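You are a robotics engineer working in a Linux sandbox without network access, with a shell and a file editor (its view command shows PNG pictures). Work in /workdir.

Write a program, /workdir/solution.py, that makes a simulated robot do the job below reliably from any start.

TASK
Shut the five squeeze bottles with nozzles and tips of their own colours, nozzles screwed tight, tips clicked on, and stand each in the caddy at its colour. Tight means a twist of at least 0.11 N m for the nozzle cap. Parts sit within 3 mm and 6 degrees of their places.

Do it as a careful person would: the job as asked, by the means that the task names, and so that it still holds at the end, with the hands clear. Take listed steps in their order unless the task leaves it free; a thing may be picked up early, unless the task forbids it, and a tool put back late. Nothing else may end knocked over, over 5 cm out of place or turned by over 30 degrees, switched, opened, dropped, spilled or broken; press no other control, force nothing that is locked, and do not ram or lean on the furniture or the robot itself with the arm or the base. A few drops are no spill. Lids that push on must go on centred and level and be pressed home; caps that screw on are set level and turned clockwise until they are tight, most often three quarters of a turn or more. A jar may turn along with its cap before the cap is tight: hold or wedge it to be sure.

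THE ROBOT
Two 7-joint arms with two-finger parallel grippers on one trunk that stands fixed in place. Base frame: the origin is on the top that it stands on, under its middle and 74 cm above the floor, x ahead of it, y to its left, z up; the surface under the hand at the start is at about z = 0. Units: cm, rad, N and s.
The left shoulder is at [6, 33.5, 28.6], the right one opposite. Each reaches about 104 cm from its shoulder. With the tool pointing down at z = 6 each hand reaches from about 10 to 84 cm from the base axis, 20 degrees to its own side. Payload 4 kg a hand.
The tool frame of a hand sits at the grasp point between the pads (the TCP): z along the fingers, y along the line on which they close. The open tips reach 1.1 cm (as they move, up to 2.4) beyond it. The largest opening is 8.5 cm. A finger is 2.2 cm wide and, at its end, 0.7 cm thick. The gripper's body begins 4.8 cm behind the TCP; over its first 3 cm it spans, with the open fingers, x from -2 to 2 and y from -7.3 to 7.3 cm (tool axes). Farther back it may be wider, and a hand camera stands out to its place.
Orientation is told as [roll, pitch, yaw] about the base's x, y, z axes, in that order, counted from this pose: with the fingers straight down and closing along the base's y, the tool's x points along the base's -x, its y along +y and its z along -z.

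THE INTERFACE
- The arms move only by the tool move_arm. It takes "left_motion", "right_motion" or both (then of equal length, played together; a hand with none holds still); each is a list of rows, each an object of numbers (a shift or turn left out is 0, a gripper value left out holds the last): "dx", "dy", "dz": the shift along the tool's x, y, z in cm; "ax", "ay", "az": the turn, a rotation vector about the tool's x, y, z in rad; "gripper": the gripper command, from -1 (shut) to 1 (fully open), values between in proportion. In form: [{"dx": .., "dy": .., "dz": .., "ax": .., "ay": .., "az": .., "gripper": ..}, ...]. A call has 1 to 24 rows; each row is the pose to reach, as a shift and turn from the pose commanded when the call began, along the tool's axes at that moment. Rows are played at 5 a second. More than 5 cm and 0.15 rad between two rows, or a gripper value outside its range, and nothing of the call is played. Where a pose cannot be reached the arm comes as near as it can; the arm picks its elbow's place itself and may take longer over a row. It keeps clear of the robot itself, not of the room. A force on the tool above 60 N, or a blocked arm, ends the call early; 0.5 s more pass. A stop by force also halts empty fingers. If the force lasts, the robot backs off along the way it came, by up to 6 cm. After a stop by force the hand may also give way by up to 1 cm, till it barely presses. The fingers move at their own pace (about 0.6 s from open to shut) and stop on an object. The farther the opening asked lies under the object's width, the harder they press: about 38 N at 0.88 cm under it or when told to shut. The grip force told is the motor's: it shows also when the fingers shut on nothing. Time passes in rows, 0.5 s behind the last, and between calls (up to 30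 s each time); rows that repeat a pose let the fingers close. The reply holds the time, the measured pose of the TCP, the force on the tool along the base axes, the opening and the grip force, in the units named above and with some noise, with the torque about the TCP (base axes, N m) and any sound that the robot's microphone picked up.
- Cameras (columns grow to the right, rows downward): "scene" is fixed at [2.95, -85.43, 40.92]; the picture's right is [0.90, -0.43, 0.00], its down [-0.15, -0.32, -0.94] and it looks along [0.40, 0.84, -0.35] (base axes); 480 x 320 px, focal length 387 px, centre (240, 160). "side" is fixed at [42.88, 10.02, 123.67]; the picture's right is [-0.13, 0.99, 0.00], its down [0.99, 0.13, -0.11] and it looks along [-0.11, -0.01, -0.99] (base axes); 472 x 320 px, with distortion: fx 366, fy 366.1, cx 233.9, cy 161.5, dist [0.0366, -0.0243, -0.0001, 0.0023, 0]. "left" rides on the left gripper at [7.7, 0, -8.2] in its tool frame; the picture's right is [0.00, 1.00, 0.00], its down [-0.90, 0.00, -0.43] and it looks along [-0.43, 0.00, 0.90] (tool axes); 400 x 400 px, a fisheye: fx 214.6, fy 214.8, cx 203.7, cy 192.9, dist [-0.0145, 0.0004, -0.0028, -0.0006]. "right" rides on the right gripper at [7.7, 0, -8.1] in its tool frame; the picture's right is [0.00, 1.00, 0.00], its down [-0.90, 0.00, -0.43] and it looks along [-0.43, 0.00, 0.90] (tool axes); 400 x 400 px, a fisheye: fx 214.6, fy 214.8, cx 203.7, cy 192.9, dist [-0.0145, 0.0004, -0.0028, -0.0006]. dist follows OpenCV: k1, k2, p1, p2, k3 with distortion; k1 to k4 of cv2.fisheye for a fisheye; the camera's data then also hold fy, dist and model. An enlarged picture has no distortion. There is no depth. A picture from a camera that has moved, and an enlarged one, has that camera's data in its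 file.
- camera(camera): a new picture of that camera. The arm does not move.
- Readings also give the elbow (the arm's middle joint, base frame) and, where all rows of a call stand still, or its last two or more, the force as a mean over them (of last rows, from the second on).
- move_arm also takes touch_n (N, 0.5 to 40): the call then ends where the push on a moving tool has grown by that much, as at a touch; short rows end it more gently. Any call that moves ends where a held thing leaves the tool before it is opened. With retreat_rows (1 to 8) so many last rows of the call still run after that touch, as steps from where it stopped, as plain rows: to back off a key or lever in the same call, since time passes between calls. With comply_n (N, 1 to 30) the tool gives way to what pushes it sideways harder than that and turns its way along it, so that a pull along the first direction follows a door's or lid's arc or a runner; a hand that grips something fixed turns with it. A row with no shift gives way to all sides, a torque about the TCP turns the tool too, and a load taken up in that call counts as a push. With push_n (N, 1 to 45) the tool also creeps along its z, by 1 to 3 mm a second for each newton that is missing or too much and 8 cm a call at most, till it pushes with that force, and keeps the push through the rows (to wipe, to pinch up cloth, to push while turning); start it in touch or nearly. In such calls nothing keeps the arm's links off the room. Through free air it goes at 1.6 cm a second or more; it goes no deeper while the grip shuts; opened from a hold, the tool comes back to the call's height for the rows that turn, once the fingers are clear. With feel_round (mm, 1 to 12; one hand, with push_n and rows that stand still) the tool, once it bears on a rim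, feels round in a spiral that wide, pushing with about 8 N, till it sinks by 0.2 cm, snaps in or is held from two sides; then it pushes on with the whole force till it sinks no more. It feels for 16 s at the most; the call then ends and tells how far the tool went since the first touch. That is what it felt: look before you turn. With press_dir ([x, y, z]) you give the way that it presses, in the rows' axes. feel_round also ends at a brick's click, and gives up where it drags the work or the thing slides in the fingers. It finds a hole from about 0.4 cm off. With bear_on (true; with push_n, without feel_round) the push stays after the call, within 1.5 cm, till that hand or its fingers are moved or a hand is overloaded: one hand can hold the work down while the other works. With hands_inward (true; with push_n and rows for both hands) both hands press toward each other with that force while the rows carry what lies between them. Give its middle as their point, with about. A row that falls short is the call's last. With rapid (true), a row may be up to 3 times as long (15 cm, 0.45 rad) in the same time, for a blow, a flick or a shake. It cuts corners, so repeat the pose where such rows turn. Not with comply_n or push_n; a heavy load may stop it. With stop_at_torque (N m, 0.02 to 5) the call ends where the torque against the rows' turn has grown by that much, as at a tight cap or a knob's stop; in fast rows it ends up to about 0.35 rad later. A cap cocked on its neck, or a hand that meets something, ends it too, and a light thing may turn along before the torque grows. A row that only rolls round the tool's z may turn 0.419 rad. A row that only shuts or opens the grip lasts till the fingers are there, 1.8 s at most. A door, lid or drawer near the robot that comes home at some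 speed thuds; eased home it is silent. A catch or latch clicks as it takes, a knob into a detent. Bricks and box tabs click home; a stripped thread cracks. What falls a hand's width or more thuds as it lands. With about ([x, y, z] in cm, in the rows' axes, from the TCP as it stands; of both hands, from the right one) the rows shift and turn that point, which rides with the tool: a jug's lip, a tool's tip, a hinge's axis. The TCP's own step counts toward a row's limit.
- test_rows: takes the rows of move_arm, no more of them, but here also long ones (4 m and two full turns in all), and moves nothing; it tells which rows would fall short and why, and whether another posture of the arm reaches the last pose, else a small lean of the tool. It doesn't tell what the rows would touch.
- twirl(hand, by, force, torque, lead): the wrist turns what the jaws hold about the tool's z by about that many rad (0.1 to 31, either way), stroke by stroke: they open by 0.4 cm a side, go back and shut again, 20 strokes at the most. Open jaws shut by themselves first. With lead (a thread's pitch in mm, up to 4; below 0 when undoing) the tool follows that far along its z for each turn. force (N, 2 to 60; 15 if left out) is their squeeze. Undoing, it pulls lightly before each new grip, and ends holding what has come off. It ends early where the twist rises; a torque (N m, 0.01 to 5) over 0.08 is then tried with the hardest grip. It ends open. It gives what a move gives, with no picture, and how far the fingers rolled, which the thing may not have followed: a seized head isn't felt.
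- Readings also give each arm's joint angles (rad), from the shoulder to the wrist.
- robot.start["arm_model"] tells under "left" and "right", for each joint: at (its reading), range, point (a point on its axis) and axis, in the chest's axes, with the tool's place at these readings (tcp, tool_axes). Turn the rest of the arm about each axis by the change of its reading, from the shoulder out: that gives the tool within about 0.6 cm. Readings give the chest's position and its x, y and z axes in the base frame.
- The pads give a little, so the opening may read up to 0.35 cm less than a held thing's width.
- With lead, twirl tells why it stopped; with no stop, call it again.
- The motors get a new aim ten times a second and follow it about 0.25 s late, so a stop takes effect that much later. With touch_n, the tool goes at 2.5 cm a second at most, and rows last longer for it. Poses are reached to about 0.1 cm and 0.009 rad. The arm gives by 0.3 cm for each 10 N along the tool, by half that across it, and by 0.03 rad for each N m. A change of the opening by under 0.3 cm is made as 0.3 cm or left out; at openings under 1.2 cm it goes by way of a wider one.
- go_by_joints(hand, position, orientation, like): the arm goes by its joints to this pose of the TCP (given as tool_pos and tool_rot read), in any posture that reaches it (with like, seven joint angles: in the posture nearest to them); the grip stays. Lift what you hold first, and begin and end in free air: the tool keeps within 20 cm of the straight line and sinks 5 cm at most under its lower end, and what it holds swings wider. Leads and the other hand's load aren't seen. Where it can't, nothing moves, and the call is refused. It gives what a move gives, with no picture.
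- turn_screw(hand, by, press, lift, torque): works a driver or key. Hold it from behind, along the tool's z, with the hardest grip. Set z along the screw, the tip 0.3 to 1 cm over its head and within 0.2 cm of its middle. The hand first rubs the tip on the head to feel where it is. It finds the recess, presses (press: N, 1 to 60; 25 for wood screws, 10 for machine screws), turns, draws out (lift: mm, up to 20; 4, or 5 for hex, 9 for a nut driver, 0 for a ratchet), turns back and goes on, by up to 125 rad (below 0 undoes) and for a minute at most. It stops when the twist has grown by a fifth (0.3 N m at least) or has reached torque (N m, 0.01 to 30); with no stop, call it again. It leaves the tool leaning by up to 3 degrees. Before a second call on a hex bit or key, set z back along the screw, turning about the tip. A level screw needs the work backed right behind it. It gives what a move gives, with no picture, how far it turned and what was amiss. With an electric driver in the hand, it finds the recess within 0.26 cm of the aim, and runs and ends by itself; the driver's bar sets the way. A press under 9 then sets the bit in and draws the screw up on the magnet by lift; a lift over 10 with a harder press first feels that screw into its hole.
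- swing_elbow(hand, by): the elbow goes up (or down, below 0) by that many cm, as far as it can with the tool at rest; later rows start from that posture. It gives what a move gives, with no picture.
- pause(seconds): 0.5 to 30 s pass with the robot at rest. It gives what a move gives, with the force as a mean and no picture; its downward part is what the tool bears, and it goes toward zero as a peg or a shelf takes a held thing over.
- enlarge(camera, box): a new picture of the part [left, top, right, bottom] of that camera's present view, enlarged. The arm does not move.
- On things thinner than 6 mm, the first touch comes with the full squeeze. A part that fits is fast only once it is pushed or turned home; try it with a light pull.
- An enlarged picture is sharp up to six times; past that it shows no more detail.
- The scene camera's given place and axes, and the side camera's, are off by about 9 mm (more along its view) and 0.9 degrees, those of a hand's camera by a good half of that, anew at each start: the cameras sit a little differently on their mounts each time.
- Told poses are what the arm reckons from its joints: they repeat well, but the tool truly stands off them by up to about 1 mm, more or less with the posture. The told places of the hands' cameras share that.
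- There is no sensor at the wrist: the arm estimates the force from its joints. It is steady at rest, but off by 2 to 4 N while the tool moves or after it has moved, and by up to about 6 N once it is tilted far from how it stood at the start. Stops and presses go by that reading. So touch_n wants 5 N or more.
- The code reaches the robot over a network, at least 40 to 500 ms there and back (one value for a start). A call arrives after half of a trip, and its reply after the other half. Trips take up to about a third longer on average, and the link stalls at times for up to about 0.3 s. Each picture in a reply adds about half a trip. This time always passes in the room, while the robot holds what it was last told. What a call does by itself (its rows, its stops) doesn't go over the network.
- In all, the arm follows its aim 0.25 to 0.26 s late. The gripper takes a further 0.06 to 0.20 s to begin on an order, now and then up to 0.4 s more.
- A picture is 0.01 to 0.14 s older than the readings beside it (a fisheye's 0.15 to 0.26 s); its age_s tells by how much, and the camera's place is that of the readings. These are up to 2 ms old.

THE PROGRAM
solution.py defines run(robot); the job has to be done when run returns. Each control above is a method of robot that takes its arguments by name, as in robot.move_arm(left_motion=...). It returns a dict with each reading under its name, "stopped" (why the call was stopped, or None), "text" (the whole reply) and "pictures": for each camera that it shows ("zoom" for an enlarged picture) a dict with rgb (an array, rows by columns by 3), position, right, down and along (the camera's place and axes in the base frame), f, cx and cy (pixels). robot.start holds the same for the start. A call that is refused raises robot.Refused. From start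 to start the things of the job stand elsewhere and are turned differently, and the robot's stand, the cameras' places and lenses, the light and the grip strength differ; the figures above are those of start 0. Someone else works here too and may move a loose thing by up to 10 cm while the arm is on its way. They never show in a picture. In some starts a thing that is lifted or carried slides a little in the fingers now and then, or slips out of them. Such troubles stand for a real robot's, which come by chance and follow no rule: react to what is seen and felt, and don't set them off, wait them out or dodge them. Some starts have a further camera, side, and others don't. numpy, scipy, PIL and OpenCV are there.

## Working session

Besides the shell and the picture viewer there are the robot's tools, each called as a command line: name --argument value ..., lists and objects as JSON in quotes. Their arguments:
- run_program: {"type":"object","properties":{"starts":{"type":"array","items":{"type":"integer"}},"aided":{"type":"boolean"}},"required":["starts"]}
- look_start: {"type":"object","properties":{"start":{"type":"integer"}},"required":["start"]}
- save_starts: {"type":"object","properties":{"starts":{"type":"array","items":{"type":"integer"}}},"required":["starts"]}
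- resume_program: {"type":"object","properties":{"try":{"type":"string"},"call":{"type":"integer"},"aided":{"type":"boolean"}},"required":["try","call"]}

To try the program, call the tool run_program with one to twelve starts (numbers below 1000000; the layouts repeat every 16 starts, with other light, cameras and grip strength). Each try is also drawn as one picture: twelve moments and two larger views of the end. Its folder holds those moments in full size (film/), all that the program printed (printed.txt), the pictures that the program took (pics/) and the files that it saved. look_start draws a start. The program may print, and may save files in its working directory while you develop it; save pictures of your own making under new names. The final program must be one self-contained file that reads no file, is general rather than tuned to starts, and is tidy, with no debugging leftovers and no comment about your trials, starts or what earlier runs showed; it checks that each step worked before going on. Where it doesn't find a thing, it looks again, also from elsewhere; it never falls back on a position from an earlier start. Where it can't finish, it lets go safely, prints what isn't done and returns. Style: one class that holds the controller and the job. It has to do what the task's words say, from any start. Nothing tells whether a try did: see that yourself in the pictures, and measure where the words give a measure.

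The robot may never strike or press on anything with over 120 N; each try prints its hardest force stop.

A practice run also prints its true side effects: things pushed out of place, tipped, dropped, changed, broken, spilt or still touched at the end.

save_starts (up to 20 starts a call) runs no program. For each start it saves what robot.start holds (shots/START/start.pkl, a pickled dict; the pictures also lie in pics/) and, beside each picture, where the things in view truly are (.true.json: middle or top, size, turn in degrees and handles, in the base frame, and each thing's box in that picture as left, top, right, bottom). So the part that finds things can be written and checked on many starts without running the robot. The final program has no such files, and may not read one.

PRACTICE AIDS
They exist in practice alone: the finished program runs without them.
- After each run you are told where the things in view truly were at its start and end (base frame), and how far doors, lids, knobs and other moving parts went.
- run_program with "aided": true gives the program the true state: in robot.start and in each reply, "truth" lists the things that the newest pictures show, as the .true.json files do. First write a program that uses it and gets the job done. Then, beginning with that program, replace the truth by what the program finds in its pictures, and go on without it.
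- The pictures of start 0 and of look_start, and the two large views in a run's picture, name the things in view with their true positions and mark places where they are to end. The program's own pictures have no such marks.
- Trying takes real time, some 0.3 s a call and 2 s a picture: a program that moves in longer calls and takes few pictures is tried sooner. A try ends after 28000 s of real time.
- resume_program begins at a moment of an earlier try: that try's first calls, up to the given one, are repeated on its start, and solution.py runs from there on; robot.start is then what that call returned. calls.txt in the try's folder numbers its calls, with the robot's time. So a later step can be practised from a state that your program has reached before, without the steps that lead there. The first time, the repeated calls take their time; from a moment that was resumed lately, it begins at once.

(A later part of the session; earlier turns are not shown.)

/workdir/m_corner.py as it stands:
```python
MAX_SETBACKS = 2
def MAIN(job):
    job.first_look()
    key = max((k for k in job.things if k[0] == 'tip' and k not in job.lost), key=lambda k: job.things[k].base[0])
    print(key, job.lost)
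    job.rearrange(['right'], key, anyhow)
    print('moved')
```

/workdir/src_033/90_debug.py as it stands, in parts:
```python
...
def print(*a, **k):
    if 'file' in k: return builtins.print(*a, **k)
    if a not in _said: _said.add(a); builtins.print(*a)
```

```bash
cd /workdir && cat src/40_hand.py
```

```text
    # ------------------------------------------------------------------ picking up and putting down

    @staticmethod
    def pinch(point, axes, bite, width):
        """The tool pose that has the point between its pads, a bite over their lowest corner."""
        up, reach = axes[2] * [1, 0, 1], finger_reach(width)
        line = np.array([-1.1 * np.sign(up[0]), 0, reach]) + bite * up + np.outer(np.linspace(-4, 4, 161), [up[2], 0, -up[0]])
        on_pad = (np.abs(line[:, 0]) <= 1.1) & (line[:, 2] <= reach)
        return pose_of(point - axes @ line[on_pad].mean(0), axes)

    def from_top(self, thing, azimuth, tilt=0.):
        """The pose and width of a grasp on a standing thing; a bottle with a tight nozzle is taken by that."""
        if thing.kind != 'bottle':
            radius, height, bite = RADIUS[thing.kind], .9, .7
            if thing.axis[2] < 0:
                height = .85 if thing.kind == 'nozzle' else 1.
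                bite = 1. if thing.kind == 'nozzle' else .7
        elif TIGHT_NOZZLE in thing.mounted:
            radius, height, bite = RADIUS['nozzle'], 10.7, .7
        else:
            radius, height, bite = RADIUS['bottle'], 8., .5 if thing.mounted else 1.4
        axes = turn_between(UP, thing.axis * np.sign(thing.axis[2])) @ tool_axes(azimuth, tilt)
        return self.pinch(thing.base + height * thing.axis, axes, bite, 2 * radius), 2 * radius

    def grasps(self, thing):
        """Ways to take the thing, as (pose, width, cost).

        A part in a tight corner can also be taken askew, which serves to move it elsewhere.
        """
        if stands(thing):
            for azimuth, tilt in itertools.product(np.arange(24) * np.pi / 12, (0, -22, 22, -45, 45)):
                yield *self.from_top(thing, azimuth, np.radians(tilt)), abs(tilt) / 25
            return
        radius, support, azimuth = RADIUS[thing.kind], self.support(thing), azimuth_of(thing.axis)
        holds = {'bottle': (HOLD_HEIGHT, 7, 2.5), 'nozzle': (.9, 1.3, .5), 'tip': (1.15, 1.55, .7, 1.95)}[thing.kind]
        slope = np.arcsin(thing.axis[2]) if thing.kind == 'bottle' else 0
        for (rank, hold), side, tilt, shallow in itertools.product(enumerate(holds), (0, 1), range(-45, 46, 15), (0, 1)):
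            point = thing.base + hold * thing.axis
            bite = .3 if shallow else min(point[2] - support - .2, 1.8)
            axes = tool_axes(azimuth + side * np.pi, np.radians(tilt) - (-1) ** side * slope)
            if bite > .25:
                yield self.pinch(point, axes, bite, 2 * radius), 2 * radius, abs(tilt) / 45 + .35 * rank + 1.5 * shallow + .3 * side
        if thing.kind == 'bottle':
            return
        point, skin = thing.base + .9 * thing.axis, surface(thing, .2)
        manners = [(0, -.6), (0, .6)] + [(tilt, 0) for tilt in (0, -15, 15, -25, 25, -35, 35, -45, 45, -55, 55)]
        for skew, (tilt, aside) in itertools.product(np.arange(36) * np.pi / 18, manners):
            if abs(np.sin(skew)) > .1:
                pose = self.pinch(point + aside * heading(azimuth + skew), tool_axes(azimuth + skew, np.radians(tilt)),
                                  point[2] - support - .2, 2 * radius)
                x, y, _ = carried(np.linalg.inv(pose), skin).T
                low, high = y[np.abs(x) < 1.4].min(), y[np.abs(x) < 1.4].max()
                yield (shifted(pose, (low + high) / 2 * pose[:3, 1]), high - low,
                       2 + abs(tilt) / 45 + abs(aside) + (high - low - 2 * radius) / 2 + abs(np.sin(2 * skew)))

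    def choose_grasp(self, hands, thing, suits, near=None):
        """The best grasp that is clear, within reach and suits what is to follow; None if there is none.

        Grasps that are turned like the pose near come first.
        """
        def first_cost(grasp):
            pose, _, cost = grasp
            return cost + (0 if near is None else 3 * min(1., np.linalg.norm(pose[:3, :3] - near[:3, :3])))

        self.redraw(without=key_of(thing))
        best, verdicts = None, {}
        for grasp in sorted(self.grasps(thing), key=first_cost):
            (pose, width, _), cost = grasp, first_cost(grasp)
            if best and cost > best.cost:
                break
            path = np.array([backed(pose, by) for by in (0, 1, 2.5, 5, 8, 12)])
            gaps = list(itertools.takewhile(lambda gap: self.hand_room(path, round(width, 1) + 2 * gap).min() > 0, (0, .3, .5, .75, 1.1)))
            if len(gaps) < 2:
                continue
            poses, held = [backed(pose, 12), backed(pose, 5), pose, shifted(pose, 10 * UP)], moved(thing, np.linalg.inv(pose))
            for hand in hands:
                total = cost + 1.5 * (1.1 - gaps[-1]) + min(self.postures(hand, poses)[1], default=np.inf)
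                manner = hand, *np.round(np.r_[held.axis, held.base], 1)
                if total < (best.cost if best else np.inf):
                    if manner not in verdicts:
                        verdicts[manner] = suits(hand, held)
                    if verdicts[manner]:
                        best = Record(hand=hand, pose=pose, poses=poses, width=width, cost=total,
                                      opening=width + 2 * np.clip(gaps[-1] - .2, .3, .8))
        self.redraw()
        return best

    def approach(self, hands, key, suits):
        """Brings a hand over the thing and looks at it until the grasp is sure; None if no grasp suits."""
        for _ in range(7):
            if key in self.lost:
                self.search(key)
            thing = self.things[key]
            grasp = self.choose_grasp(hands, thing, suits)
            if not grasp:
                return None
            hand, radius = grasp.hand, {'bottle': 10, 'nozzle': 4.5, 'tip': 3.5}[thing.kind]
            centre = middle(thing) + thing.axis * 2 * bool(thing.mounted)
            self.grip(hand, grasp.opening)
            try:
                self.travel(hand, grasp.poses)
                views = [self.close_view(hand, centre, radius)]
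                seen = self.examine(thing, views)
                if seen:
                    self.go(hand, grasp.poses[1])
                    views.append(self.close_view(hand, centre, radius))
                    seen = self.examine(thing, views)
            except NoWay:
                continue
            if not seen:
                self.doubt(key)
                continue
            self.things[key] = seen
            grasp = self.choose_grasp([hand], seen, suits, near=grasp.pose)
            if grasp:
                shift, twist = self.error_to(hand, grasp.poses[1])
                if np.linalg.norm(shift) < 2.5 and np.linalg.norm(twist) < .3:
                    return grasp
            self.go(hand, backed(self.tool(hand), 7))
        self.doubt(key)
        raise Setback(f'no sure grasp on the {key[1]} {key[0]} was found')

    def pick(self, hands, key, suits):
        """Picks the thing up and tells with which hand; None if no grasp suits."""
        grasp = self.approach(hands, key, suits)
        if not grasp:
            return None
        hand, thing = grasp.hand, self.things[key]
        if abs(self.opening(hand) - grasp.opening) > .3:
            self.grip(hand, grasp.opening)
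        self.go(hand, backed(grasp.pose, 4), .1)
        if self.feel(hand, grasp.pose) > .25 or not self.close_on(hand, min(grasp.width, 2 * RADIUS[thing.kind]), grasp.width):
            self.failures[hand].append(grasp.pose)
            if self.opening(hand) < .5:
                self.doubt(key)
            raise Setback(f'the {hand} hand did not get the {key[1]} {key[0]}', thing.base)
        self.take_hold(hand, self.things.pop(key))
        self.held[hand] = between_pads(self.held[hand])
        self.redraw()
        self.go(hand, shifted(self.tool(hand), 4 * UP))
        self.check_load(hand)
        return hand

    def close_on(self, hand, *widths):
        """Shuts the fingers and tells whether they stop at that width, or between those widths."""
        return min(widths) - .4 < self.grip(hand, 0) < max(widths) + .2

    def check_load(self, hand):
        """Looks at how the load sits between the fingers now."""
        thing = self.load(hand)
        view = self.close_view(hand, middle(thing), {'bottle': 10, 'nozzle': 4, 'tip': 3}[thing.kind])
        (seen,), share = self.track([thing], [view], [(.1, .15, .03)])
        if share > .4:
            self.take_hold(hand, seen)
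            self.held[hand] = between_pads(self.held[hand])

    @staticmethod
    def placing(held, point, up, spin):
        """The tool pose that has the held thing's base at the point and its axis along up."""
        axes = frame_about(up) @ turn(spin * UP) @ frame_about(held.axis).T
        return pose_of(point - axes @ held.base, axes)

    def puttings(self, hand, held, upright, stations):
        """The ways to put a held thing down, standing or lying, at each station in turn; the easiest first.

        A small part may also be set down aslant, to tip over flat.
        """
        width = self.grip_width[hand] if self.held[hand] else 2 * RADIUS[held.kind]
        flat = unit(held.axis * held.axis[2] - UP + [1e-6, 0, 0])
        ups = [held.axis] if upright else [flat] + [unit(flat - UP)] * int(held.kind != 'bottle' and flat[2] > -.8)
        rests = [Record(axis=up, base=middle(held) + up * ((surface(held, .3) - middle(held)) @ up).min()) for up in ups]
        for place in stations:
            plans = []
            for (rank, rest), spin in itertools.product(enumerate(rests), np.arange(16) * np.pi / 8):
                pose = self.placing(rest, place, UP, spin)
                drop = max(0, place[2] + .2 - carried(pose, hand_points(width)[0])[:, 2].min())
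                poses = [shifted(pose, (drop + 6) * UP), shifted(pose, drop * UP), backed(shifted(pose, drop * UP), 9)]
                if drop < 1.5 and self.hand_room(np.array(poses + [backed(poses[1], 4)]), width + 1.8).min() > 0:
                    plans += [Record(poses=poses, cost=cost + rank, place=place, drop=drop, result=self.at_rest(moved(held, pose)))
                              for cost in self.postures(hand, poses)[1][:1]]
            yield from sorted(plans, key=lambda plan: plan.cost)[:6]

    def stations_for(self, thing, upright):
        return self.stations({'bottle': 3 if upright else 7, 'nozzle': 3.5, 'tip': 2.5}[thing.kind])

    def put_down(self, hand, upright=None, handy=bool):
        """Puts the hand's load on a free place, if possible so that it is handy there.

        Unless told, a bottle that is held from above is to stand, and all else is to lie.
        """
        held = self.held[hand]
        stays_up = held.kind == 'bottle' and held.axis[2] < -.6
        for upright in (stays_up, not stays_up) if upright is None else (upright,):
            plans = list(self.puttings(hand, held, upright, self.stations_for(held, upright)))
            if plans:
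                break
        else:
            raise Setback('there is no place to put it down')
        plans.sort(key=lambda plan: plan.cost > 3)
        plan = next((plan for plan in plans if handy(plan.result)), plans[self.random.integers(len(plans))])
        self.blocked.append(plan.place)
        self.travel(hand, plan.poses)
        self.check_load(hand)
        plan = min(self.puttings(hand, self.held[hand], upright, [plan.place]), default=plan,
                   key=lambda other: np.linalg.norm(other.poses[0] - plan.poses[0]))
        self.travel(hand, plan.poses)
        depth = .15 if plan.drop else 1.2
        if (self.feel(hand, shifted(plan.poses[1], .8 * UP), .5) > .5
                or self.feel(hand, shifted(plan.poses[1], -depth * UP), .12) > depth + .7):
            self.go(hand, plan.poses[0])
            raise Setback('the place was not free', plan.place)
        self.blocked.pop()
        self.release(hand, 9)

    def at_rest(self, thing):
        """The thing as it comes to stand or lie when it is let go just over its support."""
        rested = pointed(thing, UP * np.sign(thing.axis[2]) if stands(thing) else heading(azimuth_of(thing.axis)))
        return moved(rested, pose_of((self.support(thing) - lowest(rested)) * UP))

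    def release(self, hand, retreat):
        thing = self.let_go(hand)
        self.things[key_of(thing)] = self.at_rest(thing)
        self.redraw()
        self.grip(hand, self.opening(hand) + 1.5)
        self.go(hand, backed(self.tool(hand), retreat))

    def relocate(self, key, handy):
        """Moves a thing to a free place where it is handy, and tells whether it could; a standing bottle stays standing if it can."""
        thing = self.things[key]
        for upright in (True, False) if thing.kind == 'bottle' and stands(thing) else (False,):
            stations = self.stations_for(thing, upright)
            hand = self.pick(self.free_hands(), key, lambda hand, held: any(self.puttings(hand, between_pads(held), upright, stations)))
            if hand:
                self.put_down(hand, upright, handy)
                return True
        return False

    def grasp_cost(self, hands, key, things):
        """How hard the thing would be to take if the table held these things."""
        actual, self.things = self.things, things
        grasp = self.choose_grasp(hands, actual[key], anyhow)
        self.things = actual
        self.redraw()
        return grasp.cost if grasp else np.inf

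    def rearrange(self, hands, key, suits):
        """Moves a thing to where these hands find a grasp that suits, or else moves a neighbour that hems it in."""
        if self.relocate(key, lambda result: self.choose_grasp(hands, result, suits)):
            return
        centre = middle(self.things[key])
        neighbours = sorted(self.things.keys() - self.lost - {key},
                            key=lambda other: np.linalg.norm(surface(self.things[other], 1.)[:, :2] - centre[:2], axis=1).min())
        in_way = next((neighbour for count, neighbour in enumerate(neighbours[:7], 1) if self.grasp_cost(
            self.free_hands(), key, {other: self.things[other] for other in neighbours[count:]}) < np.inf), None)
        if not (in_way and self.relocate(in_way, lambda result: np.linalg.norm(middle(result) - centre) > 16)):
            raise OutOfReach(f'the {key[1]} {key[0]} cannot be grasped')

    def fetch(self, hands, key, suits):
        """Picks the thing up and tells with which hand; where no grasp suits, only rearranges it."""
        return self.pick(hands, key, suits) or self.rearrange(hands, key, suits)
```

```bash
cd /workdir && cat src/50_job.py
```

```text
    # ------------------------------------------------------------------ work on the bottle in the left hand

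    def plan_beside_left(self, held, point, up, offsets, opening, wound_back=False):
        """Poses of the right hand that put its load at the point, shifted by each offset, clear of the holding left hand.

        A wrist that is wound back has room for a long clockwise turn.
        """
        holding = self.joints('left') if self.left_is_ready() else self.postures('left', [HOLD_POSE])[0][0]
        options = []
        for spin in np.arange(24) * np.pi / 12:
            pose = self.placing(held, point, up, spin)
            poses = [shifted(pose, offset * up) for offset in offsets]
            joints, costs = self.postures('right', poses)
            if len(joints) and self.hand_room(np.array(poses), opening).min() > 1:
                camera = unit((carried(pose, LENS[None])[0] - point) * [1, 1, 0])
                options.append((costs[0] + 1.5 * abs(camera @ HOLD_POSE[:3, 2]) ** 2 + 3 * wound_back * max(0, 2.1 - joints[0, 6]), spin, poses))
        theirs = cKDTree(carried(self.forward('left', holding)[0], np.concatenate(hand_points(5.5))))
        for _, _, poses in sorted(options, key=lambda option: option[:2]):
            if theirs.query(carried(np.array(poses), np.concatenate(hand_points(opening))).reshape(-1, 3))[0].min() > .65:
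                return poses
        return None

    def left_is_ready(self):
        return np.linalg.norm(self.error_to('left', HOLD_POSE)[0]) < 3

    def present_bottle(self):
        if not self.left_is_ready():
            self.travel('left', [HOLD_POSE], together=True)

    def expected_bottle(self):
        return self.load('left') if self.left_is_ready() else moved(self.held['left'], HOLD_POSE)

    def look_with_both(self, point, radius):
        return [self.close_view(hand, point, radius) for hand in HANDS]

    def fit_to_both(self, things, views, leeways):
        """The things as the right hand is to find them."""
        fitted, share = self.track(things, views, leeways, camera_leeway=.12)
        if share < .35:
            raise Setback(f'the {things[0].colour} bottle does not look as it should')
        return fitted

    def sits_on_bottle(self, state):
        """Whether the left camera shows that part on the bottle in its hand."""
        (kind, height), bottle = state, self.load('left')
        part = thing_of(kind, bottle.colour, bottle.base + height * bottle.axis, bottle.axis)
        (seen,), share = self.track([part], [self.close_view('left', bottle.base + 11.5 * bottle.axis, 6)], [(.15, .15, .02)])
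        return share > .45 and np.linalg.norm(seen.base - part.base) < 1

    def look_at_work(self):
        """Looks at the bottle in the left hand; gives the part that the right hand holds over it, or else its topmost part.

        The pads keep the bottle's middle in place, but it may turn between them.
        """
        bottle, part = self.load('left'), self.held['right'] and self.load('right')
        mounted, leeways = bottle.mounted, [(.04, .2, .015), (.2, .2, .03)]
        views = self.look_with_both(bottle.base + 11.5 * bottle.axis, 6)
        if part:
            bottle, part = self.fit_to_both([bottle, part], views, leeways)
        else:
            bottle, = self.fit_to_both([bottle], views, [(.04, .2, .04)])
            if mounted:
                bottle, part = self.fit_to_both(taken_apart(bottle), views, leeways)
        bottle.mounted = mounted
        self.take_hold('left', bottle)
        if mounted and not self.held['right']:
            height, aside = off_axis(part.base, bottle)
            if not self.sits_on_bottle(mounted[-1]) or np.linalg.norm(aside) > .6 or abs(height - mounted[-1][1]) > 1.2:
                if mounted[-1] in (LOOSE_NOZZLE, LOOSE_TIP):
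                    self.part_fell_off(self.held['left'], WORK_FOOT)
                raise Setback(f'the {part.colour} {part.kind} is not on the bottle')
        return part

    def lay_out_parts(self, colour):
        """While both hands are free, finds the parts of that colour and brings them within the right hand's reach."""
        for key in [key for key in (('nozzle', colour), ('tip', colour)) if key in self.things]:
            with contextlib.suppress(OutOfReach):
                if key in self.lost:
                    self.search(key)
                if self.grasp_cost(['right'], key, self.things) > 7:
                    self.rearrange(['right'], key, anyhow)

    def hold_up_lying(self, colour):
        """The left hand picks the bottle up by its waist and holds it upright."""
        def by_waist(hand, held):
            bottle = moved(held, HOLD_POSE)
            return bottle.axis[2] > .995 and np.linalg.norm(bottle.base - WORK_FOOT) < .5

        if self.fetch(['left'], ('bottle', colour), by_waist):
            self.travel('left', [HOLD_POSE])
            self.at_work = True
            self.check_load('left')

    def hold_up_standing(self, colour):
        """The right hand fetches the bottle and hands it to the left one."""
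        def handover(hand, held):
            return -.75 > held.axis[2] and self.plan_beside_left(held, WORK_FOOT, UP, (0, 8), 5.6)

        if not self.fetch(['right'], ('bottle', colour), handover):
            return
        poses = self.plan_beside_left(self.held['right'], WORK_FOOT, UP, (0, 8), 5.6)
        if not poses:
            raise Setback('the bottle cannot be handed over')
        self.travel('right', poses)
        self.travel('left', [backed(HOLD_POSE, 7), HOLD_POSE], together=True)
        self.grip('left', 7)
        for back in (4, 0):
            bottle = self.load('right')
            bottle, = self.fit_to_both([bottle], self.look_with_both(middle(bottle) + bottle.axis, 9), [(.1, .1, .015)])
            self.take_hold('right', bottle)
            if angle_between(bottle.axis, UP) > .05 or np.linalg.norm(bottle.base - WORK_FOOT) > .15:
                self.go('right', self.aligned('right', WORK_FOOT, UP), .1)
            self.go('left', backed(HOLD_POSE, back), .1)
        if not self.close_on('left', 2 * RADIUS['bottle']):
            raise Setback('the left hand did not get the bottle')
        self.take_hold('left', self.load('right'))
        self.held['right'], self.at_work = None, True
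        self.grip('right', self.opening('right') + 1.5)
        self.go('right', backed(self.tool('right'), 8))
        self.look_at_work()

    def aligned(self, hand, point, up):
        """The nearest tool pose that has the load's base at the point and its axis along up."""
        load = self.load(hand)
        rotation = turn_between(load.axis, up)
        return pose_of(point - rotation @ load.base, rotation) @ self.tool(hand)

    def mount(self, state, colour):
        """Sets a nozzle on the bottle's neck, or a tip on the nozzle's spout, and lets go."""
        kind, seat = state
        mouth = LENGTH['bottle'] if kind == 'nozzle' else TIGHT_NOZZLE[1] + LENGTH['nozzle']
        opening = 2 * RADIUS[kind] + 1.4

        def plan(held):
            bottle = self.expected_bottle()
            if held.axis[2] > .15 or abs(held.axis[1]) > .3:
                return None
            return self.plan_beside_left(held, bottle.base + seat * bottle.axis, bottle.axis, (11, mouth - seat + 1.5, 0), opening)

        if (kind, colour) in self.lost and self.sits_on_bottle(state):
            self.lost.remove((kind, colour))
            del self.things[kind, colour]
            return self.held['left'].mounted.append(state)
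        if not self.fetch(['right'], (kind, colour), lambda hand, held: plan(held)):
            return
        poses = plan(self.held['right'])
        if not poses:
            raise Setback(f'the {kind} cannot be set on with this grasp')
        self.travel('right', poses, together=True)
        self.present_bottle()
        self.go('right', poses[1])
        for _ in range(3):
            self.line_up(mouth)
            bottle, self.snapped = self.load('left'), False
            if self.feel('right', self.aligned('right', bottle.base + (seat - .25) * bottle.axis, bottle.axis), .1) < .62 * (mouth - seat):
                break
            self.go('right', shifted(self.tool('right'), 1.5 * bottle.axis))
        else:
            raise Setback(f'the {colour} {kind} does not go on')
        self.held['right'] = None
        self.held['left'].mounted.append(CLICKED_TIP if self.snapped and kind == 'tip' else state)
        self.grip('right', opening)
        self.go('right', shifted(self.tool('right'), 6 * bottle.axis))

    def line_up(self, mouth):
        """Brings the part in the right hand just over the mouth at that height on the bottle."""
        for _ in range(4):
            part = self.look_at_work()
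            self.take_hold('right', part)
            bottle = self.load('left')
            along, aside = off_axis(part.base, bottle)
            if np.linalg.norm(aside) < .12 and along < mouth + 1 and angle_between(part.axis, bottle.axis) < .06:
                break
            self.go('right', self.aligned('right', bottle.base + (mouth + .55) * bottle.axis, bottle.axis), .06)

    def grasp_top(self, by_nozzle, wound_back=False):
        """The right hand takes hold of the bottle in the left one from above, by its nozzle or by its body."""
        def grasp(bottle, azimuth=0.):
            return self.from_top(thing_of('bottle', bottle.colour, bottle.base, bottle.axis,
                                          [TIGHT_NOZZLE] if by_nozzle else bottle.mounted), azimuth)

        bottle = self.expected_bottle()
        pose, width = grasp(bottle)
        poses = self.plan_beside_left(moved(bottle, np.linalg.inv(pose)), bottle.base, bottle.axis, (11, 6, 0), width + 1.8, wound_back)
        if not poses:
            raise Setback('the right hand cannot reach the top of the bottle')
        self.travel('right', poses, together=True)
        self.present_bottle()
        self.grip('right', width + 1.8)
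        self.go('right', poses[1])
        self.look_at_work()
        pose = grasp(self.load('left'), azimuth_of(self.tool('right')[:3, 0]))[0]
        self.go('right', backed(pose, 5), .08)
        if self.feel('right', pose, .4) > .3 or not self.close_on('right', width):
            raise Setback('the right hand did not get hold of the top of the bottle')

    def turn_nozzle(self, angle, rows, sink=0., **options):
        """Turns the right hand clockwise and follows the thread; tells why it was stopped, if it was."""
        motion = [{'az': turned, 'dz': sink + turned * THREAD_PITCH / (2 * np.pi)} for turned in np.linspace(0, angle, rows).tolist()]
        return self.call('move_arm', right_motion=motion, **options)['stopped']

    def twist(self):
        """The clockwise twist on the nozzle as both arms reckon it, apart from a constant error."""
        return (self.reading['right_moment'][2] - self.reading['left_moment'][2]) / 2

    def screw_on(self):
        """Turns the nozzle stroke by stroke, until it is felt to be tight and seen to be down the thread.

        The wrist eases off after a stop, so a short last turn draws the nozzle up again.
        """
        for stroke in range(7):
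            self.grasp_top(by_nozzle=True, wound_back=True)
            tight = stroke > 3
            if self.turn_nozzle(STROKE, 24, sink=.15, stop_at_torque=TIGHTENING_TORQUE):
                eased = self.twist()
                self.turn_nozzle(.25, 6)
                tight |= self.twist() - eased > .2
            self.grip('right', 2 * RADIUS['nozzle'] + 1.8)
            self.go('right', backed(self.tool('right'), 6))
            if tight:
                self.held['left'].mounted = [TIGHT_NOZZLE]
                nozzle, bottle = self.look_at_work(), self.load('left')
                if off_axis(nozzle.base, bottle)[0] < TIGHT_NOZZLE[1] + .2 and angle_between(nozzle.axis, bottle.axis) < .08:
                    return self.go('right', backed(self.tool('right'), 7))
                self.held['left'].mounted = [LOOSE_NOZZLE]
        raise Setback('the nozzle is not tight yet')

    def set_aside(self):
        """The right hand takes the bottle from the left one and stands it on the table."""
        self.grasp_top(by_nozzle=TIGHT_NOZZLE in self.held['left'].mounted)
        self.take_hold('right', self.load('left'))
        self.held['left'], self.at_work = None, False
        self.grip('left', 7)
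        self.go('left', backed(self.tool('left'), 7))
        self.put_down('right')

    # ------------------------------------------------------------------ work on the table

    def press_tip(self, colour):
        """Presses the tip with the shut fingers, harder step by step, until it clicks."""
        def straight_down(hand, held):
            return held.axis[2] < -.99

        key = 'bottle', colour
        grasp = self.approach(HANDS, key, straight_down) or self.rearrange(HANDS, key, straight_down)
        if not grasp or LOOSE_TIP not in self.things[key].mounted:
            return
        hand, bottle = grasp.hand, self.things[key]
        contact = pose_of(bottle.base + (LOOSE_TIP[1] + LENGTH['tip'] + finger_reach(0)) * UP, grasp.pose[:3, :3])
        self.go(hand, backed(contact, 2), .08)
        self.grip(hand, 0)
        self.snapped = False
        self.feel(hand, backed(contact, -.7), .12)
        present = self.error_to(hand, contact)[0][2] > -.5
        for force in (14, 22, 30, 38, 45):
            if present and not self.snapped:
                self.call('move_arm', **{f'{hand}_motion': [{}] * 7}, push_n=force)
        self.go(hand, backed(contact, 3))
        if not present:
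            self.part_fell_off(bottle, bottle.base)
        if not self.snapped:
            raise Setback(f'the {colour} tip did not click')
        bottle.mounted[-1] = CLICKED_TIP

    def plan_standing(self, hand, held, colour):
        """Poses that take the held bottle from over the caddy down into its hole; None if there are none."""
        floor = self.seat(colour)
        options = []
        for spin in np.arange(24) * np.pi / 12:
            pose = self.placing(held, floor, UP, spin)
            poses = [shifted(pose, rise * UP) for rise in (17, 10, 4, 0)] + [backed(pose, 9)]
            room = [self.hand_room(np.array(poses + [backed(pose, 4)]), opening).min() > 0 for opening in (4.4, 5.2)]
            costs = self.postures(hand, poses)[1]
            if room[0] and len(costs):
                camera = unit((carried(pose, LENS[None])[0] - floor) * [1, 1, 0]) @ self.caddy.pose[:3, 1]
                options.append((costs[0] + abs(camera + .75) + (not room[1]), spin, poses))
        return min(options, key=lambda option: option[:2])[2] if options else None

    def seat(self, colour):
        return self.hole(self.caddy.pose, self.caddy.slots[colour]) - (CADDY_SIZE[2] - CADDY_FLOOR) * UP

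    def in_caddy(self, colour):
        key = 'bottle', colour
        if key in self.lost or key not in self.things:
            return False
        bottle = self.things[key]
        return CLICKED_TIP in bottle.mounted and bottle.axis[2] > .99 and np.linalg.norm(bottle.base - self.seat(colour)) < .8

    def sight_hole(self, hand, colour):
        """Sets the caddy's place right by the rim of this colour's hole; tells whether that hole is there."""
        hole = self.hole(self.caddy.pose, self.caddy.slots[colour])
        view = self.close_view(hand, hole, 7.5)
        origins, rays = self.rays(view, self.project(view, hole + HOLE_RADIUS * CIRCLE))
        bottles = [self.load(hand)] + [thing for key, thing in self.things.items() if key[0] == 'bottle' and key not in self.lost]
        ring = CIRCLE[np.min([ray_distance(origins, rays, b.base, b.axis, painted_pieces(b)) for b in bottles], 0) > .3]
        if len(ring) < 14:
            return False
        centre = hole
        for span, width in ((1.2, .25), (.2, .08)):
            centres = centre + np.array(list(itertools.product(*[np.linspace(-span, span, 21)] * 2, [0])))
            contrast = self.rim_contrast([view], centres, width, ring)
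            centre = centres[np.argmax(contrast)]
        pose = shifted(self.caddy.pose, centre - hole)
        if contrast.max() < .15 or self.coverage(view, colour, self.label(pose, self.caddy.slots[colour])) < .3:
            return False
        self.caddy.pose = pose
        return True

    def stand_in_caddy(self, colour):
        hand = self.fetch(HANDS, ('bottle', colour), lambda hand, held: held.axis[2] < -.6 and self.plan_standing(hand, held, colour))
        if not hand:
            return
        poses = self.plan_standing(hand, self.held[hand], colour)
        if not poses:
            raise Setback('the hole cannot be reached with this grasp')
        self.travel(hand, poses)
        for rise in (11, 4):
            if not self.sight_hole(hand, colour):
                raise Setback(f'the {colour} hole is not where it was', self.seat(colour))
            self.check_load(hand)
            self.go(hand, self.aligned(hand, self.seat(colour) + rise * UP, UP), .06)
        target = self.aligned(hand, self.seat(colour) - .3 * UP, UP)
        if self.feel(hand, target, .2) > .6:
            self.call('move_arm', **{f'{hand}_motion': [{}] * 6}, push_n=12, feel_round=4, press_dir=(-self.tool(hand)[2, :3]).tolist())
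        if self.load(hand).base[2] > CADDY_FLOOR + .4:
            self.go(hand, shifted(self.tool(hand), 8 * UP))
            raise Setback(f'the {colour} bottle does not go into its hole', self.seat(colour))
        self.release(hand, 9)

    # ------------------------------------------------------------------ the job

    def advance(self, colour):
        """Takes the next step for this colour."""
        key = 'bottle', colour
        if self.at_work:
            mounted = self.held['left'].mounted
            if self.giving_up or len(mounted) == 2:
                self.set_aside()
            elif mounted == [LOOSE_NOZZLE]:
                self.screw_on()
            else:
                self.mount(LOOSE_TIP if mounted else LOOSE_NOZZLE, colour)
        elif key in self.lost:
            self.search(key)
        elif not stands(self.things[key]):
            self.lay_out_parts(colour)
            self.hold_up_lying(colour)
        elif CLICKED_TIP in self.things[key].mounted:
            self.stand_in_caddy(colour)
        elif LOOSE_TIP in self.things[key].mounted:
            self.press_tip(colour)
        else:
            self.lay_out_parts(colour)
            self.hold_up_standing(colour)

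    def among_things(self, hand):
        """Whether the fingers are down by the table or by the other hand's load."""
        tcp, other = self.tool(hand)[:3, 3], OTHER[hand]
        return tcp[2] < 19 or bool(self.held[other] and np.linalg.norm(surface(self.load(other), 1.) - tcp, axis=1).min() < 5)

    def recover(self, setback):
        """Backs the empty hands off, takes stock, and puts down all but the bottle that is held for work."""
        for hand in HANDS:
            if not self.held[hand] and self.among_things(hand):
                self.grip(hand, min(self.opening(hand) + 1.2, FULL_OPENING))
                self.move(hand, backed(self.tool(hand), 7))
        if setback.place is not None:
            self.take_stock(setback.place)
        for hand in ('right', 'left'):
            if self.held[hand] and not (hand == 'left' and self.at_work):
                self.put_down(hand)

    def empty_hands(self):
        """The last resort: lowers each load from where it is until it rests, and lets go."""
        for hand in HANDS:
            with contextlib.suppress(Setback):
                while self.held[hand]:
                    if self.feel(hand, shifted(self.tool(hand), -5 * UP), .25) > .5:
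                        self.release(hand, 7)

    def finish(self, colour):
        """Works on one colour until it is done, or too much has gone wrong with it."""
        self.giving_up, setbacks, pending = False, 0, None
        for steps in range(50):
            try:
                if pending:
                    self.recover(pending)
                    pending = None
                if self.in_caddy(colour) or (self.giving_up and not self.at_work):
                    return
                self.advance(colour)
            except Setback as setback:
                print(f'{colour}: {setback}')
                setbacks, pending = setbacks + 1, setback
                self.giving_up |= isinstance(setback, OutOfReach)
            self.giving_up |= setbacks > 7 or steps > 35
            if setbacks > 12:
                break
        self.empty_hands()

    def run(self):
        try:
            self.first_look()
            for _ in range(3):
                for colour in self.order():
                    self.finish(colour)
                self.take_stock(self.caddy.pose[:3, 3])
                if not self.undone():
                    break
                self.update(self.survey())
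            for hand in HANDS:
                self.make_way(hand)
        except Setback as setback:
            print(f'stopped: {setback}')
        undone = self.undone()
        print('not done: ' + ', '.join(undone) if undone else 'all five bottles are shut and stand in the caddy')

    def order(self):
        """The colours still to do, in a handy order.

        First come those with parts that a full caddy would hem in, then standing bottles and those near the middle.
        """
        full = self.things | {colour: thing_of('bottle', colour, self.seat(colour), UP, [TIGHT_NOZZLE, CLICKED_TIP]) for colour in COLOURS}

        def priority(colour):
            if ('bottle', colour) in self.lost:
                return np.inf
            bottle = self.things['bottle', colour]
            hemmed_in = any(self.grasp_cost(HANDS, key, full) > 1.5 + self.grasp_cost(HANDS, key, self.things)
                            for key in self.things.keys() - self.lost if key[1] == colour)
            return np.linalg.norm(bottle.base - WORK_FOOT) + 40 * (not stands(bottle)) - 100 * hemmed_in
        return sorted(self.undone(), key=priority)

    def undone(self):
        return [colour for colour in COLOURS if not self.in_caddy(colour)]


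def run(robot):
    BottleJob(robot).run()
```

```bash
cd /workdir && sed -i 's/if a not in _said: _said.add(a); builtins.print(\*a)/if str(a) not in _said: _said.add(str(a)); builtins.print(*a)/' src/90_debug.py && tail -5 src/90_debug.py && ./mk.sh m_corner.py && cat lg.sh t43.py
```

```text
import builtins
_said = set()
def print(*a, **k):
    if 'file' in k: return builtins.print(*a, **k)
    if str(a) not in _said: _said.add(str(a)); builtins.print(*a)
#!/bin/bash
# lg.sh RUN [from-pattern] [max lines]
sed -n "/${2:-finish}/,\$p" runs/$1/log.txt | grep -vE '   travel |make_way|  found' | sed -E 's/ +/ /g; s/\[ /[/g' | cut -c1-${4:-260} | head -${3:-80}
import re,glob,sys
for f in sorted(glob.glob(f'runs/{sys.argv[1]}_start*/log.txt')):
    L=open(f).read().splitlines(); g=e=None; re_=[]
    for i,l in enumerate(L):
        if 'choose_grasp -> {' in l: g=l
        if 'examine ->' in l: e=l
        if ' rearrange ' in l: re_.append(re.search(r'\[(\w)\w+, (\w+)\],',l).expand(r'\1-\2'))
        if 'close_on' in l and g:
            w=float(re.search(r'width=([\d.]+)',g)[1])
            if w not in (1.3,2.8,4.1) or 'False' in l:
                print('  ',f[5:-8],l.split()[-1],re.sub(' +',' ',e.split('->')[1])[:60],re.sub(' +',' ',g.split('pose=')[1]), '|', re.sub(' +',' ',L[i+1])[:70])
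            g=None
    print(f[5:-8],' '.join(re_))
```

run_program --starts '[73,89,105]' --aided true

```text
start 73: the program ran to its end; ended at 171 s after 127 calls; force stops 0; side effects: none; picture: runs/036_start73/film.png
truly, at the start (base frame, cm): bottle caddy middle [30.8, 14.0, 2.1], turned -90.0 degrees; squeeze bottle middle [33.1, 49.4, 6.4], turned -144.0 degrees; squeeze bottle middle [3.3, 42.5, 5.5], turned 46.0 degrees; squeeze bottle middle [32.1, 42.9, 6.4], turned 178.0 degrees; squeeze bottle middle [21.5, 24.2, 5.5], turned 13.0 degrees; squeeze bottle middle [24.8, 45.0, 6.4], turned -105.0 degrees; nozzle cap middle [42.3, 1.4, 1.4], turned -7.0 degrees; tip cap middle [38.0, -1.7, 0.6], turned 45.0 degrees; nozzle cap middle [40.8, -24.6, 2.3], turned -123.0 degrees; tip cap middle [37.8, -11.3, 1.6], turned 174.0 degrees; nozzle cap middle [27.4, -17.7, 2.3], turned 72.0 degrees; tip cap middle [58.8, -9.0, 0.7], turned -92.0 degrees; nozzle cap middle [35.9, -26.4, 2.3], turned 29.0 degrees; tip cap middle [38.8, -36.2, 0.7], turned -34.0 degrees; nozzle cap middle [16.0, 1.2, 1.4], turned -48.0 degrees; tip cap middle [38.6, 7.9, 0.7], turned 167.0 degrees
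truly, at the end (base frame, cm): bottle caddy middle [30.8, 14.0, 2.1], turned -90.0 degrees; squeeze bottle middle [33.1, 49.4, 6.4], turned -144.0 degrees; squeeze bottle middle [3.3, 42.5, 5.5], turned 46.0 degrees; squeeze bottle middle [32.1, 42.9, 6.4], turned 178.0 degrees; squeeze bottle middle [21.5, 24.2, 5.5], turned 13.0 degrees; squeeze bottle middle [24.8, 45.0, 6.4], turned -105.0 degrees; nozzle cap middle [42.3, 1.4, 1.4], turned -7.0 degrees; tip cap middle [38.0, -1.7, 0.6], turned 45.0 degrees; nozzle cap middle [40.4, -24.6, 2.3], turned 178.0 degrees; tip cap middle [37.6, -11.1, 1.5], turned 126.0 degrees; nozzle cap middle [27.2, -17.4, 2.3], turned 121.0 degrees; tip cap middle [29.0, -11.1, 1.5], turned 44.0 degrees; nozzle cap middle [35.9, -26.1, 2.3], turned 87.0 degrees; tip cap middle [38.8, -36.2, 0.7], turned -34.0 degrees; nozzle cap middle [16.0, 1.2, 1.4], turned -48.0 degrees; tip cap middle [38.6, 7.9, 0.7], turned 167.0 degrees
('tip', 'orange') set()
moved
clock 171 calls 127 cpu 27

start 89: the program ran to its end; ended at 215 s after 137 calls; force stops 0; side effects: none; picture: runs/036_start89/film.png
truly, at the start (base frame, cm): bottle caddy middle [30.8, 14.0, 2.1], turned -90.0 degrees; squeeze bottle middle [33.1, 49.4, 6.4], turned -144.0 degrees; squeeze bottle middle [3.3, 42.5, 5.5], turned 46.0 degrees; squeeze bottle middle [32.1, 42.9, 6.4], turned 178.0 degrees; squeeze bottle middle [21.5, 24.2, 5.5], turned 13.0 degrees; squeeze bottle middle [24.8, 45.0, 6.4], turned -105.0 degrees; nozzle cap middle [42.3, 1.4, 1.4], turned -7.0 degrees; tip cap middle [38.0, -1.7, 0.6], turned 45.0 degrees; nozzle cap middle [40.8, -24.6, 2.3], turned -123.0 degrees; tip cap middle [37.8, -11.3, 1.6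], turned 174.0 degrees; nozzle cap middle [27.4, -17.7, 2.3], turned 72.0 degrees; tip cap middle [58.8, -9.0, 0.7], turned -92.0 degrees; nozzle cap middle [35.9, -26.4, 2.3], turned 29.0 degrees; tip cap middle [38.8, -36.2, 0.7], turned -34.0 degrees; nozzle cap middle [16.0, 1.2, 1.4], turned -48.0 degrees; tip cap middle [38.6, 7.9, 0.7], turned 167.0 degrees
truly, at the end (base frame, cm): bottle caddy middle [30.8, 14.0, 2.1], turned -90.0 degrees; squeeze bottle middle [33.1, 49.4, 6.4], turned -144.0 degrees; squeeze bottle middle [3.3, 42.5, 5.5], turned 46.0 degrees; squeeze bottle middle [32.1, 42.9, 6.4], turned 178.0 degrees; squeeze bottle middle [21.5, 24.2, 5.5], turned 13.0 degrees; squeeze bottle middle [24.8, 45.0, 6.4], turned -105.0 degrees; nozzle cap middle [42.3, 1.4, 1.4], turned -7.0 degrees; tip cap middle [38.0, -1.7, 0.6], turned 45.0 degrees; nozzle cap middle [40.4, -24.6, 2.3], turned 178.0 degrees; tip cap middle [37.6, -11.1, 1.5], turned 126.0 degrees; nozzle cap middle [27.2, -17.4, 2.3], turned 121.0 degrees; tip cap middle [28.5, -11.0, 1.5], turned -102.0 degrees; nozzle cap middle [35.9, -26.1, 2.3], turned 87.0 degrees; tip cap middle [38.8, -36.2, 0.7], turned -34.0 degrees; nozzle cap middle [16.0, 1.2, 1.4], turned -48.0 degrees; tip cap middle [38.6, 7.9, 0.7], turned 167.0 degrees
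('tip', 'orange') set()
moved
clock 214 calls 137 cpu 26

start 105: the program ran to its end; ended at 176 s after 128 calls; force stops 0; side effects: none; picture: runs/036_start105/film.png
truly, at the start (base frame, cm): bottle caddy middle [30.8, 14.0, 2.1], turned -90.0 degrees; squeeze bottle middle [33.1, 49.4, 6.4], turned -144.0 degrees; squeeze bottle middle [3.3, 42.5, 5.5], turned 46.0 degrees; squeeze bottle middle [32.1, 42.9, 6.4], turned 178.0 degrees; squeeze bottle middle [21.5, 24.2, 5.5], turned 13.0 degrees; squeeze bottle middle [24.8, 45.0, 6.4], turned -105.0 degrees; nozzle cap middle [42.3, 1.4, 1.4], turned -7.0 degrees; tip cap middle [38.0, -1.7, 0.6], turned 45.0 degrees; nozzle cap middle [40.8, -24.6, 2.3], turned -123.0 degrees; tip cap middle [37.8, -11.3, 1.6], turned 174.0 degrees; nozzle cap middle [27.4, -17.7, 2.3], turned 72.0 degrees; nozzle cap middle [35.9, -26.4, 2.3], turned 29.0 degrees; tip cap middle [38.8, -36.2, 0.7], turned -34.0 degrees; nozzle cap middle [16.0, 1.2, 1.4], turned -48.0 degrees; tip cap middle [38.6, 7.9, 0.7], turned 167.0 degrees; paint caddy leaflet middle [55.6, 16.5, 13.3], turned -90.0 degrees
truly, at the end (base frame, cm): bottle caddy middle [30.8, 14.0, 2.1], turned -90.0 degrees; squeeze bottle middle [33.1, 49.4, 6.4], turned -144.0 degrees; squeeze bottle middle [3.3, 42.5, 5.5], turned 46.0 degrees; squeeze bottle middle [32.1, 42.9, 6.4], turned 178.0 degrees; squeeze bottle middle [21.5, 24.2, 5.5], turned 13.0 degrees; squeeze bottle middle [24.8, 45.0, 6.4], turned -105.0 degrees; nozzle cap middle [42.3, 1.4, 1.4], turned -7.0 degrees; tip cap middle [38.0, -1.7, 0.6], turned 45.0 degrees; nozzle cap middle [40.4, -24.6, 2.3], turned 178.0 degrees; tip cap middle [37.6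, -11.1, 1.5], turned 126.0 degrees; nozzle cap middle [27.2, -17.4, 2.3], turned 121.0 degrees; tip cap middle [29.0, -11.0, 1.5], turned 43.0 degrees; nozzle cap middle [35.9, -26.1, 2.3], turned 87.0 degrees; tip cap middle [38.8, -36.2, 0.7], turned -34.0 degrees; nozzle cap middle [16.0, 1.2, 1.4], turned -48.0 degrees; tip cap middle [38.6, 7.9, 0.7], turned 167.0 degrees
('tip', 'orange') set()
moved
clock 176 calls 128 cpu 23
```

```bash
cd /workdir && python t43.py 036; cat src/[0-8]*.py > /tmp/final.py && python - <<'E'
import re,ast,collections
s=open('/tmp/final.py').read()
t=ast.parse(s)
names=collections.Counter(re.findall(r'[A-Za-z_]\w*',s))
for n in ast.walk(t):
    if isinstance(n,(ast.FunctionDef,ast.ClassDef)) and names[n.name]<2: print('unused def',n.name)
    if isinstance(n,ast.Name) and isinstance(n.ctx,ast.Store) and names[n.id]<2: print('unused name',n.id,n.lineno)
    if isinstance(n,ast.Attribute) and isinstance(n.ctx,ast.Store) and names[n.attr]<2: print('unused attr',n.attr,n.lineno)
    if isinstance(n,(ast.Import,ast.ImportFrom)):
        for a in n.names:
            if names[(a.asname or a.name)]<2: print('unused import',a.name)
# unused locals
for f in ast.walk(t):
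    if isinstance(f,ast.FunctionDef):
        st={n.id for n in ast.walk(f) if isinstance(n,ast.Name) and isinstance(n.ctx,ast.Store)}|{a.arg for a in f.args.args}
        ld={n.id for n in ast.walk(f) if isinstance(n,ast.Name) and isinstance(n.ctx,ast.Load)}
        u=st-ld-{'_','self'}
        if u: print(f.name,u)
print(len(s.splitlines()), max(map(len,s.splitlines())), sum(len(l)>130 for l in s.splitlines()))
E
python -m pyflakes /tmp/final.py 2>&1 | head; cat dry.py sub.py
```

```text
   036_start105 True  t:orange [58.78 -8. 0.65] [-0.03 -1. 0. ] err [-0.04 0.05 - <[58.27 -9.68 2.67] x[0.37 0.6 0.71] z[ 0.37 0.6 -0.71]> width=1.94 cost=4.99 opening=3.54} |  fit v17 share 0.76 t moved [0.22 0.35 0.02] 0.9deg
036_start105 t-orange
   036_start73 True  t:orange [58.77 -7.98 0.65] [-0.03 -1. 0. ] err [-0.06 0.07 <[58.25 -9.66 2.67] x[0.37 0.6 0.71] z[ 0.37 0.6 -0.71]> width=1.94 cost=4.44 opening=3.54} |  fit v17 share 0.86 t moved [0.02 0.12 0.01] 0.3deg
036_start73 t-orange
   036_start89 True  t:orange [58.65 -8. 0.65] [-0.01 -1. 0. ] err [-0.16 0.05 - <[57.96 -9.48 2.67] x[-0.55 -0.45 -0.71] z[ 0.55 0.45 -0.71]> width=2.14 cost=4.98 opening=3.24} |  fit v17 share 0.76 t moved [0.22 0.13 0.1 ] 7.8deg
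036_start89 t-orange
anyhow {'held', 'hand'}
by_waist {'hand'}
handover {'hand'}
straight_down {'hand'}
2039 145 28
python3.13: No module named pyflakes
"""Dry run of the job with perception stubbed: python dry.py RUN [seed]"""
from dev import *
import os, collections
class Dry(BottleJob):
    def close_view(s,*a): return None
    def wide_view(s,*a): return None
    def examine(s,thing,views): return thing
    def check_load(s,hand): pass
    def fit_to_both(s,things,*a): return things
    def sight_hole(s,*a): return True
    def sits_on_bottle(s,*a): return False
    def take_stock(s,place): s.look_around(s.caddy.pose[:3,3]+4*UP,25,44)
    def update(s,views): pass
    def look_at_work(s):
        b=s.load('left')
        return s.load('right') if s.held['right'] else b.mounted and taken_apart(b)[1]
    def close_on(s,hand,*w): s.grip(hand,min(w)); return True
    def feel(s,hand,pose,step=.3):
        s.move(hand,pose,3); s.snapped=s.held['left'] is None and s.opening(hand)<.1; return 0
    def screw_on(s):
        s.grasp_top(True,True); s.grip('right',4.6); s.go('right',backed(s.tool('right'),13)); s.held['left'].mounted=[TIGHT_NOZZLE]
    def press_tip(s,colour):
        key='bottle',colour
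        f=lambda hand,held: held.axis[2]<-.99
        if not s.approach(HANDS,key,f): return s.rearrange(HANDS,key,f)
        s.things[key].mounted[-1]=CLICKED_TIP
    def rearrange(s,hands,key,suits):
        s.notes.append(f'R:{key[0][0]}-{key[1]}')
        if os.environ.get('V'): print('rearrange',key,s.things[key].base,s.things[key].axis,'at work',s.at_work,flush=True)
        if s.notes.count(s.notes[-1])==4: pickle.dump({k:v for k,v in vars(s).items() if k not in ('robot','first_look','swollen')},open('stuck.pkl','wb'))
        return super().rearrange(hands,key,suits)
    def relocate(s,key,h):
        r=super().relocate(key,h)
        if r and s.notes[-1]!=f'R:{key[0][0]}-{key[1]}': s.notes.append(f'UNBLOCK:{key[0][0]}-{key[1]}')
        return r
    def order(s):
        r=super().order(); s.notes.append('/'.join(c[:2] for c in r)); return r
    def make_way(s,*a):
        r=super().make_way(*a); s.count['park' if r else 'NOPARK']+=1; return r
    def way(s,hand,goal,gap):
        t=time.process_time(); r=super().way(hand,goal,gap); s.count['NOWAY' if not r else 'via' if len(r)>2 else 'direct']+=1
        if not r and os.environ.get('V'): print([[(round(s.headroom(s.outside(hand,q)[0],1.2,.1),1),round(s.headroom(s.outside(hand,q)[1],6,5.1),1)) for q in s.raised(hand,e,gap)] for e in (s.joints(hand),goal)],'noway',hand,gap,s.joints(hand),goal,s.tool(hand)[:3,3],s.forward(hand,goal)[0][:3,3],s.tool(OTHER[hand])[:3,3])
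        return r
def scatter(j,seed):
    rng=np.random.default_rng(seed); old=j.things; j.things={}; j.lost=set(); j.redraw()
    for kind in SHAPES:
        for colour in COLOURS:
            for _ in range(9999):
                lo,hi=((3,3),(43,70)) if kind=='bottle' else ((10,-60),(60,22))
                p=np.r_[rng.uniform(lo,hi),0]; up=rng.random()<(.65 if kind=='bottle' else .05)
                axis=(UP if kind=='bottle' or rng.random()<.5 else -UP) if up else heading(rng.uniform(0,7))
                if kind=='nozzle' and not up and rng.random()<.15: axis=unit(axis-.49*UP)
                t=thing_of(kind,colour,p,axis); P=surface(t,.3); H=np.maximum(j.heights,j.stand)
                near=H[cells((P[::3,None]+(1.2 if kind=='bottle' else .7)*CIRCLE[::9]).reshape(-1,3))]; under=H[cells(P)]
                if near.max()<1 and np.ptp(under)==0:
                    t.base[2]+=under[0]-lowest(t); j.things[kind,colour]=t; j.redraw(); break
def dry(run,seed=None):
    j=fresh(run); j.__class__=Dry; j.notes=[]; j.count=collections.Counter(); t=time.process_time()
    if seed is not None: scatter(j,seed)
    for h in HANDS: j.robot.put(h,j.joints(h))
    j.first_look=lambda: None
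    import io; out=io.StringIO()
    with contextlib.redirect_stdout(sys.stdout if os.environ.get('V') else out): j.run()
    lines=collections.Counter(out.getvalue().splitlines())
    print(run,seed,'cpu %.0f gap %.1f'%(time.process_time()-t,j.robot.mingap),dict(j.count),' '.join(j.notes[:12]),'|','; '.join(f'{k} x{n}' if n>1 else k for k,n in lines.items())[:500].replace('all five bottles are shut and stand in the caddy','OK'),flush=True)
    return j
RUNS=[r for r in sorted(os.listdir('runs')) if os.path.exists(f'runs/{r}/room.pkl') and glob.glob(f'runs/{r}/views/state*')]
if __name__=='__main__':
    for a in sys.argv[1:]:
        if a.startswith('s'): dry([r for r in RUNS if r<'033'][int(a[1:])%len([r for r in RUNS if r<'033'])],int(a[1:]))
        else: dry([r for r in RUNS if r.endswith('start'+a)][-1])
def sub(f,a,b):
    f='/workdir/src/'+f
    import glob
    f,=glob.glob(f+'*')
    s=open(f).read(); assert s.count(a)==1,(f,a,s.count(a)); open(f,'w').write(s.replace(a,b))
```

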